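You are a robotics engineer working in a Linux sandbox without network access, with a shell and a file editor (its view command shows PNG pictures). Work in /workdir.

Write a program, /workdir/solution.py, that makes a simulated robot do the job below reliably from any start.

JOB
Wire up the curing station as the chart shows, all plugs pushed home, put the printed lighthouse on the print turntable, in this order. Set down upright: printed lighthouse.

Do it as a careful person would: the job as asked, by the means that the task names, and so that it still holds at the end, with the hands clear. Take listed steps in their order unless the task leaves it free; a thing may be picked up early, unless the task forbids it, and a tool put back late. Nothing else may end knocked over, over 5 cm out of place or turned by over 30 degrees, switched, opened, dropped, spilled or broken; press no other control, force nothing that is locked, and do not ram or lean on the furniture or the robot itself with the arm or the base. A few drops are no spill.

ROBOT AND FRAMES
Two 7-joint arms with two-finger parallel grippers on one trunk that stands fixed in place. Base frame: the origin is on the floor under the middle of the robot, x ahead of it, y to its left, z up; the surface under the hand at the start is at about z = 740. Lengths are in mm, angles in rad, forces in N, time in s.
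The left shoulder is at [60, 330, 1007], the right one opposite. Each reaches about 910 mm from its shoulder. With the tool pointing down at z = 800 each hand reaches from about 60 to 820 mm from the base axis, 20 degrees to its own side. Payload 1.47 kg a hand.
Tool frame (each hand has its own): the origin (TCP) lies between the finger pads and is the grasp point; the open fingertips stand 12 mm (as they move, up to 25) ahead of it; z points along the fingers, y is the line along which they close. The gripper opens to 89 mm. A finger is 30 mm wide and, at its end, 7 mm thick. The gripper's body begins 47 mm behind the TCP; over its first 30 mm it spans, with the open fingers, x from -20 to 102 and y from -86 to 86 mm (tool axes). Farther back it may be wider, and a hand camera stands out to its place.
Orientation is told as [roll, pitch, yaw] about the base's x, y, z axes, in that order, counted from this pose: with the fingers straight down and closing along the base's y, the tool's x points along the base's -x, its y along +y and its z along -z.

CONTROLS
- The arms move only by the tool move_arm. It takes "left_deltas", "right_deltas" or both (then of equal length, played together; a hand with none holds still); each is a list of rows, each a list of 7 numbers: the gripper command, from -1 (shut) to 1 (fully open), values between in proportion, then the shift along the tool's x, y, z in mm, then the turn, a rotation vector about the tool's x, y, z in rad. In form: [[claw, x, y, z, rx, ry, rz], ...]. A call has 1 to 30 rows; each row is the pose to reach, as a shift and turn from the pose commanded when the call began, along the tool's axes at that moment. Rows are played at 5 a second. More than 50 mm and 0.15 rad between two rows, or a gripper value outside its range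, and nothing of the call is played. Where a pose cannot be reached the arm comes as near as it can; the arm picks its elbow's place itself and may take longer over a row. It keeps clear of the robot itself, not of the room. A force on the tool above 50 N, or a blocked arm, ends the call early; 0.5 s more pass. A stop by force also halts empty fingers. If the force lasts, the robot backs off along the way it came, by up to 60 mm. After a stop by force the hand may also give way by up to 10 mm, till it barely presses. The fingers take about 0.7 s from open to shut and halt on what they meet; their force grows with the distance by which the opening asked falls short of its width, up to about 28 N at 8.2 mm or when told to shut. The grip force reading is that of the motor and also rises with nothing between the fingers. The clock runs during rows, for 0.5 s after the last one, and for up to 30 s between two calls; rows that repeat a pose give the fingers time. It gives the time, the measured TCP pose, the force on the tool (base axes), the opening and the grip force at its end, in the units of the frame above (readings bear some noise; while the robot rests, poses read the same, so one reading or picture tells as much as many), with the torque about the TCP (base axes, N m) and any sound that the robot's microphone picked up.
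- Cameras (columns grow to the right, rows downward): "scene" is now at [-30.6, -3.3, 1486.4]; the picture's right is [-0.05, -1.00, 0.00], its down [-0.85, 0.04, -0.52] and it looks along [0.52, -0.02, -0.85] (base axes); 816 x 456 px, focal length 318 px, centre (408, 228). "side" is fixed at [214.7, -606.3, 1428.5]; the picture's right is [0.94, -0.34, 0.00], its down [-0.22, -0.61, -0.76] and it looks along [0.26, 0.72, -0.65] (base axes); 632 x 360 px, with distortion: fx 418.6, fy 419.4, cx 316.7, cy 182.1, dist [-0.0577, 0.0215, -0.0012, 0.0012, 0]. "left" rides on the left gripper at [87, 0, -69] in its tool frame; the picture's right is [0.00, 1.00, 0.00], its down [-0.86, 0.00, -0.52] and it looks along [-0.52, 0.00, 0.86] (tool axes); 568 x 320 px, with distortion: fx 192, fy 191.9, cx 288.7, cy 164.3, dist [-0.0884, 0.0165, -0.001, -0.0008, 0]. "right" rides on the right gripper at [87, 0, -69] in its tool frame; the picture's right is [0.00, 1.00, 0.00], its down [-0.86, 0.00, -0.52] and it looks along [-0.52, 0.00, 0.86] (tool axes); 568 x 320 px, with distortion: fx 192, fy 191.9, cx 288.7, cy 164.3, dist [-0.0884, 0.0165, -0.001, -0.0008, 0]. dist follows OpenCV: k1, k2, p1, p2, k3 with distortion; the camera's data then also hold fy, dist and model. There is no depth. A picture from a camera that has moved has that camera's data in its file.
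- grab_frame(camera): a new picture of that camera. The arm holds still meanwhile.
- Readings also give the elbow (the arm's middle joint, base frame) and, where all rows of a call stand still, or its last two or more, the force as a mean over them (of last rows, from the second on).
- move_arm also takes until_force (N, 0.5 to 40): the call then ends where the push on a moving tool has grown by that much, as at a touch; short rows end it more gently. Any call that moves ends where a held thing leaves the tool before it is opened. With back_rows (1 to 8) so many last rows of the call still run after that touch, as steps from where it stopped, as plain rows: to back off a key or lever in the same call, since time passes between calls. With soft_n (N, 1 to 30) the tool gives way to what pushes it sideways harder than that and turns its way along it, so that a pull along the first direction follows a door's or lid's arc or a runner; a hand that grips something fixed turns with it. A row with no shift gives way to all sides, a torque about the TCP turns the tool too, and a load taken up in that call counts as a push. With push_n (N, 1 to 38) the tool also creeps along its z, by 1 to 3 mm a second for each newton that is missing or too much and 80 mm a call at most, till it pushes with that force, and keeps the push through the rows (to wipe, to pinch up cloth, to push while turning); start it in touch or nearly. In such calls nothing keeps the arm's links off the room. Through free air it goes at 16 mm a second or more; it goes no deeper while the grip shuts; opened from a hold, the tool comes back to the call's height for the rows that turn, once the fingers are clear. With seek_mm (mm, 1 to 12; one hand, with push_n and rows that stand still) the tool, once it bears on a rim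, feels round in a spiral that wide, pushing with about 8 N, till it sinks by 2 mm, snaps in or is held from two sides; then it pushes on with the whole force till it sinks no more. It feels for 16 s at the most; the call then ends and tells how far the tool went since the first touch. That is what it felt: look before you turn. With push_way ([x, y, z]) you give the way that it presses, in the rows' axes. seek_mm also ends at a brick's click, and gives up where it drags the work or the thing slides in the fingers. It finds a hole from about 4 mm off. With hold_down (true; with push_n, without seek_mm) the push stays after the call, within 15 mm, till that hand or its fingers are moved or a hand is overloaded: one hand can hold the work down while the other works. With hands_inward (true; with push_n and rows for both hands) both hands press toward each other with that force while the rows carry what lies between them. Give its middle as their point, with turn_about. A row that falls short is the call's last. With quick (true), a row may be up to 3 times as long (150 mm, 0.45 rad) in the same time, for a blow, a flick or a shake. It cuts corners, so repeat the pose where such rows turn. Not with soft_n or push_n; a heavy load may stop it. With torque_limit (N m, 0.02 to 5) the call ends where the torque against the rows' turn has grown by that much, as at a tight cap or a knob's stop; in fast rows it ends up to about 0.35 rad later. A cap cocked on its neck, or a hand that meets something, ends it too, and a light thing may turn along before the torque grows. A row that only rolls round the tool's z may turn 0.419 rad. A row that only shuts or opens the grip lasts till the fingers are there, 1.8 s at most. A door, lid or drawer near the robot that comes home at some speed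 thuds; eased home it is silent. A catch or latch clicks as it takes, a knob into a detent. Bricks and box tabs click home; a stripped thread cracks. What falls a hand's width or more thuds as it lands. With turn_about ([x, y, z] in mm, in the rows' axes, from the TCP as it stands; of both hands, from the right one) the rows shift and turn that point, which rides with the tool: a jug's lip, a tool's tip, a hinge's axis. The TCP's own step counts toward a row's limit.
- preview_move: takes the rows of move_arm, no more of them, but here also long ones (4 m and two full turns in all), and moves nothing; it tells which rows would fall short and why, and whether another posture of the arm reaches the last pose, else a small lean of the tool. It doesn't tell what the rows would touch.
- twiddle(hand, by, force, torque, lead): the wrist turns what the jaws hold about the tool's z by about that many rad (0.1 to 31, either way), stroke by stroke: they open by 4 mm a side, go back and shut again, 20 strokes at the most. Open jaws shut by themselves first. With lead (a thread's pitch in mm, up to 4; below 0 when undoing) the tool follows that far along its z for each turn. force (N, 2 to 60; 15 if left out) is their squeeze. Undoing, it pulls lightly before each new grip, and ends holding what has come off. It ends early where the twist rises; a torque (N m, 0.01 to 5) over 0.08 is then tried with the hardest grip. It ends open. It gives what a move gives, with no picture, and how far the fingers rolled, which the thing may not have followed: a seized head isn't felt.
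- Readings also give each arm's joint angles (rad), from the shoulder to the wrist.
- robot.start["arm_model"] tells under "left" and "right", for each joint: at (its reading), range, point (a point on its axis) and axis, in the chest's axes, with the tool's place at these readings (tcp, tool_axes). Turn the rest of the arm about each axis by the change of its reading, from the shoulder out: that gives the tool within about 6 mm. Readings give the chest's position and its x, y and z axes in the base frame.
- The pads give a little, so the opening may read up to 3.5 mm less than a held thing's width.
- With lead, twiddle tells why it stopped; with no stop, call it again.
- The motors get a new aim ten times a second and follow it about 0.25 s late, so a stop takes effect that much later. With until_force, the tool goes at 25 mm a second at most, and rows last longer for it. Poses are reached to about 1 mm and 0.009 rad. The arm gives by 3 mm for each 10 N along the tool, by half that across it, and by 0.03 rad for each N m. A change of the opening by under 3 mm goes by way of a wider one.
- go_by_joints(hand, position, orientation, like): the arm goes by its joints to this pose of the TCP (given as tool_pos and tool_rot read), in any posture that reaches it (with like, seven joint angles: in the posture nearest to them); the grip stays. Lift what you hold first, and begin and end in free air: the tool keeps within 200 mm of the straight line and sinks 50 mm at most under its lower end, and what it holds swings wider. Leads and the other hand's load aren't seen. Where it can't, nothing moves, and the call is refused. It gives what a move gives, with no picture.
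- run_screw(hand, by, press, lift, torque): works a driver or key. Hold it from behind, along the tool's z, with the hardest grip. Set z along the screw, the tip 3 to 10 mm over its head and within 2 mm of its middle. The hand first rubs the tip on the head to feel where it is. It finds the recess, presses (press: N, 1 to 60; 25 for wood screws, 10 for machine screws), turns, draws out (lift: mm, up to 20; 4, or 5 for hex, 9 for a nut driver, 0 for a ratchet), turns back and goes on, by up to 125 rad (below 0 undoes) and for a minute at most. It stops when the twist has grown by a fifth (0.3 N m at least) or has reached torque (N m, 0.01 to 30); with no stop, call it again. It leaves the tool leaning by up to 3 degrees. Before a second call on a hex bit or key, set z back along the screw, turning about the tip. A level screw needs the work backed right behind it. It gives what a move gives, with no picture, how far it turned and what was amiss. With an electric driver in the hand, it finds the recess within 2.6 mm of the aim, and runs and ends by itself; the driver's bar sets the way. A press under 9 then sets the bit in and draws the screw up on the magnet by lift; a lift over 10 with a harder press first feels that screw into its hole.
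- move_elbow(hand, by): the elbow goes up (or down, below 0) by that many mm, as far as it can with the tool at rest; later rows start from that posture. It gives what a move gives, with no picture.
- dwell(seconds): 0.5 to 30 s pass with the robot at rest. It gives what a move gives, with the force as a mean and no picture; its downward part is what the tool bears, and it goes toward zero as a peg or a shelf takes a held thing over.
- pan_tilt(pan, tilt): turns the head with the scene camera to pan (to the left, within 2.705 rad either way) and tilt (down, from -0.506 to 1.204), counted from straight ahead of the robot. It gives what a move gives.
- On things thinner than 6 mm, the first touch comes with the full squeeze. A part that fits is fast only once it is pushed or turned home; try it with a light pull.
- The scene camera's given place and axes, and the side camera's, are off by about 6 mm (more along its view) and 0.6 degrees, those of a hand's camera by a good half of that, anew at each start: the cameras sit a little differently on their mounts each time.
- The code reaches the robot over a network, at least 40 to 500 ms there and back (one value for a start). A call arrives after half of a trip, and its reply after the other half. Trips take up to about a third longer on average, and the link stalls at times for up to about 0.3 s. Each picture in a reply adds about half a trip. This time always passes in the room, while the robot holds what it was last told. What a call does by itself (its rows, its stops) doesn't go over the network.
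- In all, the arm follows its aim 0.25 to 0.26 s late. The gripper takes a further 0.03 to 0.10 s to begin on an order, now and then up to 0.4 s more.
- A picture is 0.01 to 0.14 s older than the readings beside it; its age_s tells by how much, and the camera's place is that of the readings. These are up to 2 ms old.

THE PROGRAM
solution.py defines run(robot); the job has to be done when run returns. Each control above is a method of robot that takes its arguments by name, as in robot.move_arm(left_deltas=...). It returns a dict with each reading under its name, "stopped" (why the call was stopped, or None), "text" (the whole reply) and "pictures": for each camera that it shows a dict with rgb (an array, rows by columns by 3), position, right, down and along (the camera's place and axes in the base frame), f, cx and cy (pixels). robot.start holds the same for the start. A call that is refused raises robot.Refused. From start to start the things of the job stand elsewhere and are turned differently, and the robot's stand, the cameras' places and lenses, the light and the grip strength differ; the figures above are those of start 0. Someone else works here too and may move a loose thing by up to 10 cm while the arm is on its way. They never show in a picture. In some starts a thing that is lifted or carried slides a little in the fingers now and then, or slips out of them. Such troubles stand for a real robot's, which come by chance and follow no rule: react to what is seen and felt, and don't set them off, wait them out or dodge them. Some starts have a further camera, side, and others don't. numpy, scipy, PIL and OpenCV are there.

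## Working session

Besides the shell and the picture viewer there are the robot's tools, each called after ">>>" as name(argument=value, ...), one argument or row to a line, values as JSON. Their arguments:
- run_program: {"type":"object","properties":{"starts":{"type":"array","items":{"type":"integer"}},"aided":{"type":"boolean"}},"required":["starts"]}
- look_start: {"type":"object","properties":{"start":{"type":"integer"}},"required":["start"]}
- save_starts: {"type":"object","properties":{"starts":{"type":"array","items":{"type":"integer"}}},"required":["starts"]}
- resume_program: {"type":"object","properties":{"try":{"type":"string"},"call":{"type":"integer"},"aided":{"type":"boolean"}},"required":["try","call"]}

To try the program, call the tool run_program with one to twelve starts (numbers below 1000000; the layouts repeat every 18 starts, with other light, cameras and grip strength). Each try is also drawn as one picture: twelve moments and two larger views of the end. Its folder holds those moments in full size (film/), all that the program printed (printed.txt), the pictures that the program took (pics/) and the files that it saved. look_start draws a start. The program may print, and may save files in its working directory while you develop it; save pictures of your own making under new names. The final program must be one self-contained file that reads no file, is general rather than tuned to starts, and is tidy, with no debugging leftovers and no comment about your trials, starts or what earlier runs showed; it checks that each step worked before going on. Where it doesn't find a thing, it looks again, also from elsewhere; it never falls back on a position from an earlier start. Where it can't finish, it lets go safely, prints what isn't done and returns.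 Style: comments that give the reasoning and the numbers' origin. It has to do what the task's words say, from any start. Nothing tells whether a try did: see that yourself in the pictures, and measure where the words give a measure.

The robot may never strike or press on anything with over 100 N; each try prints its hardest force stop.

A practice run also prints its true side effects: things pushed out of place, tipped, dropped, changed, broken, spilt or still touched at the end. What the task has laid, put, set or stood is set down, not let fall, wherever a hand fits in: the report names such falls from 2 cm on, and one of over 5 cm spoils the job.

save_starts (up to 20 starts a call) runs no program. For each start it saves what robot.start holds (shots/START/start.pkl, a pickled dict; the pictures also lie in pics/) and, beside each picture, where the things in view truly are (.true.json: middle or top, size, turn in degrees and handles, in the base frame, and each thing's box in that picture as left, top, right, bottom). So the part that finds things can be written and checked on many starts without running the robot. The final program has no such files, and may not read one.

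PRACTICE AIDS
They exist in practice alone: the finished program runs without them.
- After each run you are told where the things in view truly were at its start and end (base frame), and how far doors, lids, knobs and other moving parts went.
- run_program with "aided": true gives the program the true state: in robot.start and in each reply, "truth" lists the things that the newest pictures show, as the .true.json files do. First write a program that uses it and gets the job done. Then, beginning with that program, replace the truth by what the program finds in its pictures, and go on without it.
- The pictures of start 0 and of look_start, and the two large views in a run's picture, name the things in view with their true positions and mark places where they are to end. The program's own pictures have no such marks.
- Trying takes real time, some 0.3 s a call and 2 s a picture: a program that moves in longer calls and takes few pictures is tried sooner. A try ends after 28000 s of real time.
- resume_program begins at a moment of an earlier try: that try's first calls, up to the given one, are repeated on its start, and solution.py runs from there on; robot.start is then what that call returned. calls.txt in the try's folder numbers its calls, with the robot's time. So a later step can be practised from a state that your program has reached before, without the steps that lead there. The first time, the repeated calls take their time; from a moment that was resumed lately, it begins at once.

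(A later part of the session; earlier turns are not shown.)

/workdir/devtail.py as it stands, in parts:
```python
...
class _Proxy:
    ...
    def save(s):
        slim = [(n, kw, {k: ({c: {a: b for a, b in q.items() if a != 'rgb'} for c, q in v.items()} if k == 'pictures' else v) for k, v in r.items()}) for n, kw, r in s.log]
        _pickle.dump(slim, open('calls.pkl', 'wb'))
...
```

```bash
cd /workdir && sed -n 345,755p solution.py
```

```text
def rounded_box(half, radius):
    """Points whose hull is a box with rounded edges."""
    ways = [way for way in itertools.product((0, 1), repeat=3) if any(way)]
    corner = np.array([np.array(half) - radius + radius * np.array(way) / norm(way) for way in ways])
    return np.concatenate([corner * signs for signs in itertools.product((-1, 1), repeat=3)])


def turned_part(*profile):
    """Points whose hull is a solid of revolution about x, from pairs of x and radius."""
    angles = np.linspace(0, 2 * np.pi, 14, endpoint=False)
    return np.array([[x, radius * np.cos(a), radius * np.sin(a)] for x, radius in profile for a in angles])


class Shape:
    """Convex parts in a thing's own frame.  A tail is drawn, but its surroundings are not judged."""

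    def __init__(self, parts, tail=()):
        self.parts, self.drawn = list(parts), list(parts) + list(tail)


# A plug's frame: origin in the middle of its body, x towards the pin.  Behind the body come the
# tapered strain relief and the cable.  The grey pin does not show against the bench.
PLUG_HALF_LENGTH, PLUG_HALF_WIDTH, PIN_TIP = 13.0, 7.0, 24.0
PLUG = Shape([rounded_box((PLUG_HALF_LENGTH, PLUG_HALF_WIDTH, PLUG_HALF_WIDTH), 2.0),
              turned_part((-13.0, 4.0), (-24.0, 2.5))], [turned_part((-24.0, 1.8), (-40.0, 1.8))])


# The lighthouse's frame: origin under its base, x up its axis.  Base, tower, gallery and roof.
TOWER_RADIUS = 16.0
TOWER = Shape([turned_part((0.0, TOWER_RADIUS), (6.0, TOWER_RADIUS)), turned_part((6.0, 12.0), (36.0, 9.5)),
               turned_part((35.0, 10.0), (39.0, 13.0), (43.0, 13.0)), turned_part((50.0, 9.0), (60.0, 0.5))])
UPRIGHT = euler(0.0, -np.pi / 2, 0.0)


def depth_inside(view, parts, frame, pixels):
    """How many px each pixel lies inside the outline of the parts (below 0: outside)."""
    depths = []
    for part in parts:
        corners = view.project(frame.outer(part))
        corners = corners[cv2.convexHull(corners.astype(np.float32), returnPoints=False).ravel()]
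        edges = np.roll(corners, -1, 0) - corners
        normals = edges[:, ::-1] * (-1, 1) / np.maximum(np.linalg.norm(edges, axis=1), 1e-9)[:, None]
        depths.append((pixels @ normals.T - (corners * normals).sum(1)).min(1))
    return np.max(depths, 0)


class Patch:
    """The pixels of a view on and around a thing, without those where it may be hidden."""

    def __init__(self, view, colour, shape, frame, margin):
        self.view, self.shape = view, shape
        self.scale = view.scale_at(frame.place)
        reach = margin * self.scale + 1.0
        corners = view.project(frame.outer(np.concatenate(shape.parts)))
        size = np.array(view.rgb.shape[1::-1])
        low = np.clip(corners.min(0) - reach, 0, size).astype(int)
        high = np.clip(corners.max(0) + reach + 1, 0, size).astype(int)
        pixels = np.mgrid[low[0]:high[0], low[1]:high[1]].reshape(2, -1).T
        pixels = pixels[view.hidden(colour)[pixels[:, 1], pixels[:, 0]] == 0]
        self.pixels = pixels[depth_inside(view, shape.parts, frame, pixels) > -reach]
        rows, columns = self.pixels[:, 1], self.pixels[:, 0]
        amount = view.colour(colour)[rows, columns]
        purity = amount / np.maximum(view.balanced[rows, columns].max(1), 0.15)
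        lit, pure = np.percentile([amount, purity], 92, axis=1) if len(amount) else (1.0, 1.0)
        # Side faces have about 0.6 of the lit faces' colour; in deep shade only its purity is left.
        self.seen = np.maximum(amount / (0.65 * np.clip(lit, 0.5, 1.1)),
                               (purity / max(pure, 0.8) - 0.5) / 0.35).clip(0, 1)
        self.area = cv2.contourArea(cv2.convexHull(corners.astype(np.float32)))

    def drawn(self, frame):
        depth = depth_inside(self.view, self.shape.drawn, frame, self.pixels)
        return 0.5 + 0.5 * np.tanh((depth + 0.2) / 1.1)     # the lens blurs edges by about 1 px


def likeness(views, colour, shape, frame):
    """Near 1 where the shape is filled with the colour and has none around it in the worst view."""
    scores = []
    for view in views:
        patch = Patch(view, colour, shape, frame, 4.0)
        drawn = patch.drawn(frame)
        if drawn.sum() > 0.3 * patch.area > 0:
            inside, outside = np.maximum(drawn - 0.5, 0), np.maximum(0.2 - drawn, 0)
            scores.append(inside @ patch.seen / (inside.sum() + 1e-9)
                          - 0.7 * outside @ patch.seen / (outside.sum() + 1e-9))
    return float(min(scores, default=0.0))


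def fit_shape(views, colour, shape, start, spread, margins=(6.0, 3.5)):
    """The frame near start whose outline fits the views best.

    spread tells how far it may shift (mm) and turn (rad) along its own axes; 0 holds it.
    """
    free = np.diag(np.array(spread, float))[np.array(spread) > 0]
    found = np.zeros(len(free))
    for margin in margins:
        patches = [Patch(view, colour, shape, start.nudged(found @ free), margin) for view in views]

        def misses(x):
            trial = start.nudged(x @ free)
            return np.concatenate([patch.drawn(trial) - patch.seen for patch in patches] + [0.7 * x])

        # An offset keeps the solver's steps and its first trust region from shrinking near zero.
        found = least_squares(lambda x: misses(x - 1.0), found + 1.0, diff_step=0.01, xtol=2e-3, ftol=1e-3,
                              max_nfev=20).x - 1.0
    return start.nudged(found @ free)


# ---------------------------------------------------------------- what lies on the bench
CELL, BENCH_EDGE = 2.0, -322.0
LEADS_REACH, TOWER_REACH = 440.0, 540.0     # how far to either side these are looked for


def bench_level(z, reach=LEADS_REACH):
    return grid(z * UP, AHEAD, np.arange(-380.0, 0.0, CELL), LEFT, np.arange(-reach, reach, CELL))


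def agreed(views, colours, points, without=None):
    """For each colour, how well all views that see the points agree that it is there.

    A plug's frame given as without is left out.
    """
    shares, hidden = [], []
    for view in views:
        pixels = view.project(points)
        blank = np.zeros(view.rgb.shape[:2], np.float32)
        for part in PLUG.parts if without is not None else ():
            view.paint(blank, without.outer(part), 1.0)
        shares.append([view.at_pixels(view.colour(name), pixels) for name in colours])
        hidden.append([view.at_pixels(np.maximum(view.hidden(name), blank), pixels, 1.0) for name in colours])
    shares, hidden = np.array(shares), np.array(hidden)
    return np.minimum(np.maximum(shares, hidden).min(0), (shares * (1 - hidden)).max(0))


def blobs(layers, levels, blur, count):
    """The middles of the thickest patches in maps of one colour at several levels."""
    # One view alone cannot tell the height, so the lowest is preferred.
    scores = np.array([cv2.GaussianBlur(layer, None, blur / CELL) for layer in layers]) - 0.003 * levels[..., 2]
    best = scores.max(0)
    rows, columns = np.nonzero((best == ndimage.maximum_filter(best, 11)) & (best > 0.2))
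    peaks = sorted(zip(rows, columns), key=lambda cell: -best[cell])[:count]
    return [levels[scores[:, row, column].argmax(), row, column] for row, column in peaks]


def plug_near(views, colour, place):
    """The plug that best explains a blob, and its likeness."""
    yaws = np.radians(np.arange(-180.0, 180.0, 20.0))
    rough = np.array([likeness(views, colour, PLUG, level_frame(*place, yaw)) for yaw in yaws])
    if rough.max() < 0.3:
        return Frame(place), 0.0
    # The body looks the same from both ends; after the fit the strain relief tells them apart.
    fits = [fit_shape(views, colour, PLUG, level_frame(*place, yaws[rough.argmax()] + turn), (6, 6, 3, 0, 0.1, 0.3))
            for turn in (0.0, np.pi)]
    return max(((fit, likeness(views, colour, PLUG, fit)) for fit in fits), key=lambda pair: pair[1])


def seat(y, out=0.0):
    """The frame of a plug that is this far out of home; at home its body is 1 mm off the front."""
    return Frame([-PLUG_HALF_LENGTH - 1.0 - out, y, PIN_Z])


def room_in(view):
    """A function that tells how far places are from all that is neither plain grey nor the lighthouse."""
    odd = (np.ptp(view.balanced, axis=2) > 0.17) | (view.balanced.max(2) < 0.3)
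    odd &= ~ndimage.binary_dilation(view.colour('purple') > 0.15, iterations=2)
    # One view does not tell whether a thing lies flat or is raised, as a tool's handle is.
    points = np.concatenate([bench_level(z, TOWER_REACH) for z in (3.0, 30.0)])
    taken = cKDTree(points[view.at_points(odd.astype(np.float32), points, 1.0) > 0.3, :2])
    return lambda places: taken.query(places[..., :2])[0]


def stands(tower):
    return tower.rise > 1.0


def fit_tower(view, start):
    """The lighthouse's frame near start, on the same floor and standing or lying as that."""
    return fit_shape([view], 'purple', TOWER, start,
                     (0, 10, 10, 0, 0, 0) if stands(start) else (10, 10, 0, 0, 0, 0.2), (12.0, 4.0))


def find_tower(views):
    """The lighthouse's frame: standing or lying on the bench, or standing on the turntable; else None."""
    levels = np.array([bench_level(z, TOWER_REACH) for z in (15.0, 28.0)])
    layers = [agreed(views, ['purple'], level)[0] for level in levels]
    fits = []
    for x, y, z in [place * [1, 1, 0] for place in blobs(layers, levels, 7.0, 2)] + [TURNTABLE]:
        fits.append(fit_shape(views, 'purple', TOWER, Frame([x, y, z], UPRIGHT), (0, 15, 15, 0, 0, 0), (14, 8, 4)))
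        if z > 0 or likeness(views, 'purple', TOWER, fits[-1]) > 0.82:
            break
        # Lying, it rests on the rims of its base and its gallery.
        lying = [level_frame(x, y, 14.5, yaw).nudged([-24.0, 0, 0, 0, 0.07, 0]) for yaw in np.arange(0, 6.2, 0.52)]
        lying.sort(key=lambda frame: -likeness(views, 'purple', TOWER, frame))
        fits += [fit_shape(views, 'purple', TOWER, raised(frame, 1.5), (12, 12, 0, 0, 0, 0.3), (10, 4))
                 for frame in lying[:3]]
    # What seems to be inside the boxes is something on the line of sight to there.
    fits = [fit for fit in fits if fit.place[0] < -10.0 or norm(fit.place - TURNTABLE) < 30.0]
    scores = [likeness(views, 'purple', TOWER, fit) for fit in fits]
    return fits[np.argmax(scores)] if max(scores, default=0.0) > 0.62 else None


# ---------------------------------------------------------------- how the leads lie
# A lead's course runs from the nose of one plug to that of the other, in equal links.
LEAD_LENGTH, LINKS, CABLE_RADIUS = 458.0, 36, 1.8
PLUG_TAIL = 24.0            # from a plug's middle to the end of its strain relief
CABLE_LENGTH = LEAD_LENGTH - 2 * (PLUG_HALF_LENGTH + PLUG_TAIL)


def crossings(first, second):
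    """Where two courses (complex x + iy) cross as seen from above: rows of how many links along each it is."""
    apart = second - first[:, None]
    # How far to the left of each link of the one course each point of the other lies.
    of_first = ((first[1:] - first[:-1]).conj()[:, None] * apart[:-1]).imag
    of_second = ((second[:-1] - second[1:]).conj() * apart[:, :-1]).imag
    i, j = np.nonzero((of_first[:, :-1] * of_first[:, 1:] < 0) & (of_second[:-1] * of_second[1:] < 0))
    return np.stack([i + of_second[i, j] / (of_second[i, j] - of_second[i + 1, j]),
                     j + of_first[i, j] / (of_first[i, j] - of_first[i, j + 1])], -1)


def flat(points):
    """Places on the bench as complex numbers."""
    return points[..., 0] + 1j * points[..., 1]


def along(points, links):
    """The points of a course so many links from its start."""
    return np.stack([np.interp(links, range(len(points)), column) for column in points.T], -1)


def evenly(points, count):
    lengths = np.concatenate([[0.0], np.cumsum(np.linalg.norm(np.diff(points, axis=0), axis=1))])
    return along(points, np.interp(np.linspace(0, lengths[-1], count), lengths, range(len(points))))


def cheapest_way(costs, start, end):
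    """The cost and the cells (rows, columns) of the cheapest way across a map of costs."""
    cells = np.arange(costs.size).reshape(costs.shape)
    pairs = ((cells[1:], cells[:-1], 1.0), (cells[:, 1:], cells[:, :-1], 1.0),
             (cells[1:, 1:], cells[:-1, :-1], 1.41), (cells[1:, :-1], cells[:-1, 1:], 1.41))
    here, there = (np.concatenate([pair[k].ravel() for pair in pairs]) for k in (0, 1))
    lengths = np.concatenate([np.full(pair[0].size, pair[2]) for pair in pairs])
    graph = sparse.csr_matrix((lengths * (costs.flat[here] + costs.flat[there]), (here, there)), (costs.size,) * 2)
    totals, before = dijkstra(graph, False, cells[end], return_predecessors=True)
    way = [cells[start]]
    while way[-1] != cells[end]:
        way.append(before[way[-1]])
    return totals[cells[start]], np.unravel_index(way, costs.shape)


def along_sight(view, points, z):
    """The points moved along the view's lines of sight to the height z."""
    eye = view.camera.place
    return eye + (points - eye) * (z - eye[2]) / (points[..., 2:] - eye[2])


def turns(course):
    """The angles between the links of a course."""
    steps = np.diff(flat(course))
    return np.angle(steps[1:] / steps[:-1])


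def distance_to(cells, shape):
    free = np.ones(shape, bool)
    free[cells] = False
    return CELL * ndimage.distance_transform_edt(free)


def spare(line):
    """How much of a cable a line from tail to tail leaves unexplained."""
    return CABLE_LENGTH - np.abs(np.diff(flat(evenly(line, 30)))).sum()


def with_loop(way, costs, shown, ground):
    """A way that is far too short for a cable has cut off a loop, which is put back in here."""
    apart = distance_to(way, costs.shape)
    left_out = apart * shown * (apart < spare(ground[way]) / 2)
    if spare(ground[way]) < 70.0 or left_out.max() < 20.0:
        return ground[way]
    apex = np.unravel_index(left_out.argmax(), costs.shape)
    first, last = np.transpose(way)[[0, -1]]
    _, out = cheapest_way(costs, tuple(first), apex)
    used = (distance_to(out, costs.shape) < 5.0) & (apart > 10.0) & (distance_to(apex, costs.shape) > 10.0)
    cells = tuple(np.hstack([out, cheapest_way(costs + 3.0 * used, apex, tuple(last))[1]]))
    # The loop may run either way round; the cable takes the smoother one.
    line, loop = ground[cells], np.nonzero(apart[cells] > 3.0)[0]
    other = np.concatenate([line[:loop[0]], line[loop[0]:loop[-1]][::-1], line[loop[-1]:]])
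    line = min(line, other, key=lambda line: np.sum(turns(evenly(line, 30)) ** 2))
    return min(ground[way], line, key=lambda line: abs(spare(line)))


def line_in(view, colour, plugs, tails):
    """The way from tail to tail that leaves the colour the least in one view, and its cost."""
    ground = bench_level(CABLE_RADIUS) + 20.0 * AHEAD       # raised things show farther off
    shown = view.at_points(view.colour(colour), ground).clip(0, 1)
    covered, unseen = (view.at_points(gain * view.hidden(colour), ground, 1.0) for gain in (1, 0))
    # A gap is likeliest out of the picture or over the bench's edge, then behind something else.
    gaps = np.where((unseen > 0.5) | (ground[..., 0] < BENCH_EDGE), 0.3, 3.0 - 2.0 * covered)
    ends = [np.unravel_index(np.linalg.norm(ground - end, axis=2).argmin(), shown.shape)
            for end in along_sight(view, tails, CABLE_RADIUS)]
    costs = 0.05 * (1.1 - shown) + gaps * np.clip((0.3 - shown) / 0.2, 0, 1)
    cost, way = cheapest_way(costs, *ends)
    cable = (shown > 0.35) & (covered < 0.5) & (ground[..., 0] > BENCH_EDGE + 10.0)
    for plug in plugs:
        cable &= np.linalg.norm(ground - along_sight(view, plug.place, CABLE_RADIUS), axis=2) > PLUG_TAIL + 8.0
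    line = with_loop(way, costs, cable, ground)
    return cost + 0.05 * max(spare(line) - 40.0, 0.0), line


class Survey:
    """What two or more views show of the leads: plugs, courses, and which lies over which."""
    LEVELS = np.array([bench_level(z) for z in (7.0, 13.0, 20.0, 28.0, 36.0, 46.0)])

    def __init__(self, views, sockets):
        self.views, self.sockets = views, sockets
        self.filled = {y for colour in LEADS for y in sockets[colour]
                       if max(likeness(views, colour, PLUG, seat(y, out)) for out in (0.0, 4.0)) > 0.55}
        layers = np.array([agreed(views, LEADS, level) for level in self.LEVELS]).swapaxes(0, 1)
        self.plugs, self.courses = {}, {}       # both from the end that belongs in the left socket
        for colour, layer in zip(LEADS, layers):
            loose = self.loose_plugs(colour, layer)
            plugs = [seat(y) if y in self.filled else loose.pop() if loose else None for y in sockets[colour]]
            if None in plugs:
                continue
            course = self.trace(colour, plugs)
            # A lead is bent to a U.  It is not twisted if the plug on the U's left goes to the left socket.
            if self.filled.isdisjoint(sockets[colour]) and turns(course).sum() < 0:
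                plugs, course = plugs[::-1], course[::-1]
            self.plugs[colour], self.courses[colour] = plugs, course
        self.below = {}         # for each two leads, the links at which the first passes under the second
        for a, b in itertools.combinations(self.courses, 2):
            met, top = self.first_on_top(a, b)
            self.below[a, b], self.below[b, a] = met[~top, 0], met[top, 1]

    def covered_at(self, colour):
        """The links at which a lead passes under others."""
        return np.concatenate([[]] + [links for (lower, _), links in self.below.items() if lower == colour])

    def room_at(self, colour, end):
        """How near to a plug's middle any lead passes, but for the first links of its own."""
        courses = {**self.courses, colour: self.courses[colour][::1 - 2 * end][5:]}
        return np.abs(flat(np.concatenate(list(courses.values())) - self.plugs[colour][end].place)).min()

    def loose_plugs(self, colour, layers):
        seated = [seat(y).place for y in self.sockets[colour] if y in self.filled]
        wanted, found = 2 - len(seated), []

        def is_new(place, known):
            # Where one view is blocked, a plug seems to be anywhere on the other's line of sight to it.
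            return all(norm(place - other) > 12.0 and norm(along_sight(view, place, other[2]) - other) > 7.0
                       for view in self.views for other in known)

        for place in blobs(layers, self.LEVELS, 4.0, 7):
            if sum(score > 0.8 for score, _ in found) >= wanted:
                break
            known = seated + [plug.place for _, plug in found]
            if is_new(place, known):
                # A plug that seems raised may as well lie farther off, on the bench.
                places = [place] + [along_sight(view, place, PLUG_HALF_WIDTH) for view in self.views if place[2] > 15.0]
                plug, score = max((plug_near(self.views, colour, start) for start in places),
                                  key=lambda fit: fit[1] - 0.005 * fit[0].place[2])
                if score > 0.55 and is_new(plug.place, known):
                    found.append((score, plug))
        return [plug for _, plug in sorted(found, key=lambda pair: -pair[0])[:wanted]]

    def trace(self, colour, plugs):
        """A lead's course.  The view that shows most of it gives its line, the others its height."""
        tails = np.array([plug.outer([-PLUG_TAIL - 4.0, 0.0, 0.0]) for plug in plugs])
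        _, line, view = min(((*line_in(view, colour, plugs, tails), view) for view in self.views),
                            key=lambda found: found[0])
        line = evenly(ndimage.gaussian_filter1d(line, 1.5, 0, mode='nearest'), 2 + len(line) // 2)
        heights = np.arange(CABLE_RADIUS, 48.0, 1.5)
        points = along_sight(view, line[:, None], heights[:, None])
        misses = [1 - np.maximum(other.at_points(other.colour(colour), points) / 0.8,
                                 0.7 * other.at_points(other.hidden(colour), points, 1.0)).clip(0, 1)
                  for other in self.views if other is not view]
        ends = [(row, np.abs(heights - tail[2]).argmin()) for row, tail in zip((0, len(line) - 1), tails)]
        # Where the views cannot tell the height, the cable is taken to sink to the bench.
        _, cells = cheapest_way(np.mean(misses, 0) + 0.5 + 0.006 * heights, *ends)
        cable = ndimage.gaussian_filter1d(points[cells], 1.0, 0, mode='nearest')
        noses = [plug.outer([[PLUG_HALF_LENGTH, 0.0, 0.0], [-PLUG_TAIL, 0.0, 0.0]]) for plug in plugs]
        return evenly(np.concatenate([noses[0], cable, noses[1][::-1]]), LINKS + 1)

    def broken(self, colour, link, reach, other):
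        """How clearly the views show the other colour breaking this lead's line near a link."""
        points = along(self.courses[colour], np.clip(link + np.linspace(-reach, reach, 25), 0, LINKS))
        side = np.cross(UP, np.gradient(points, axis=0))
        side /= np.linalg.norm(side, axis=1, keepdims=True) + 1e-9
        strip = points[:, None] + np.arange(-3.5, 3.6, 0.7)[:, None] * side[:, None]
        total = weights = 1e-9
        for view in self.views:
            own, foreign = (view.at_points(view.colour(name), strip).max(1) for name in (colour, other))
            weight = view.scale_at(points[12]) ** 2 * min(own.max(), foreign.max(), 0.5)
            total += weight * np.max((1 - own / (own.max() + 1e-9)) * np.clip(foreign / 0.3, 0, 1))
            weights += weight
        return total / weights

    def first_on_top(self, first, second):
        """The crossings of two leads, and for each whether the first lead is the upper one."""
        met = crossings(flat(self.courses[first]), flat(self.courses[second]))
        tops = []
        for s, t in met:
            # The stretch that is judged ends halfway to the next crossing of the same two.
            reach = np.clip(0.5 * np.abs(met[met[:, 0] != s, 0] - s).min(initial=9.0), 0.8, 1.6)
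            higher = along(self.courses[first], s)[2] - along(self.courses[second], t)[2]
            score = self.broken(second, t, reach, first) - self.broken(first, s, reach, second) + (higher / 10.0) ** 3
            tops.append(score > 0)
        return met, np.array(tops, bool)


# ---------------------------------------------------------------- planning a grasp
# A grip frame has its origin at the TCP; unturned, the fingers point down, close along y, and the
# hand camera is behind (-x).  The narrowly opened fingertips end this far below the TCP.
```

```bash
cd /workdir && python3 - <<'EOF'
from PIL import Image
ims=[Image.open(f'runs/038_start385/pics/{n}_right.png') for n in (389,397,409,415)]
w,h=ims[0].size
s=Image.new('RGB',(2*w,2*h))
for i,m in enumerate(ims): s.paste(m,((i%2)*w,(i//2)*h))
s.save('slip385_sheet.png')
EOF
cmp solution.py runs/038_start395/solution.py && echo same; grep -il -E "fall|fell|drop" runs/03[78]_*/printed.txt
```

```text
same
runs/038_start384/printed.txt
```

View /workdir/slip385_sheet.png

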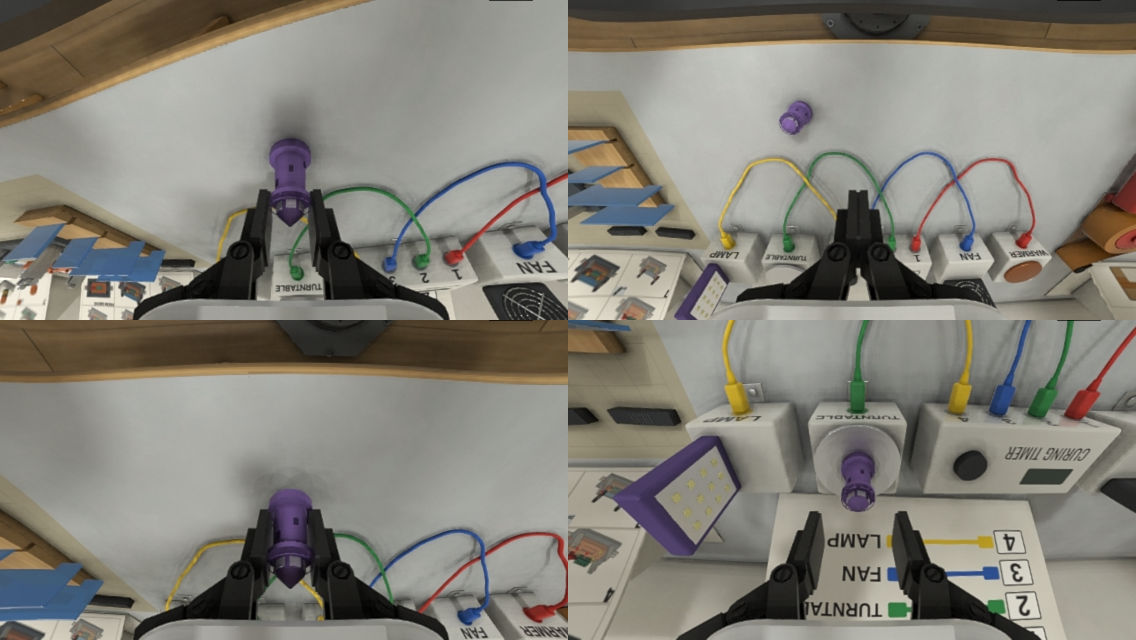

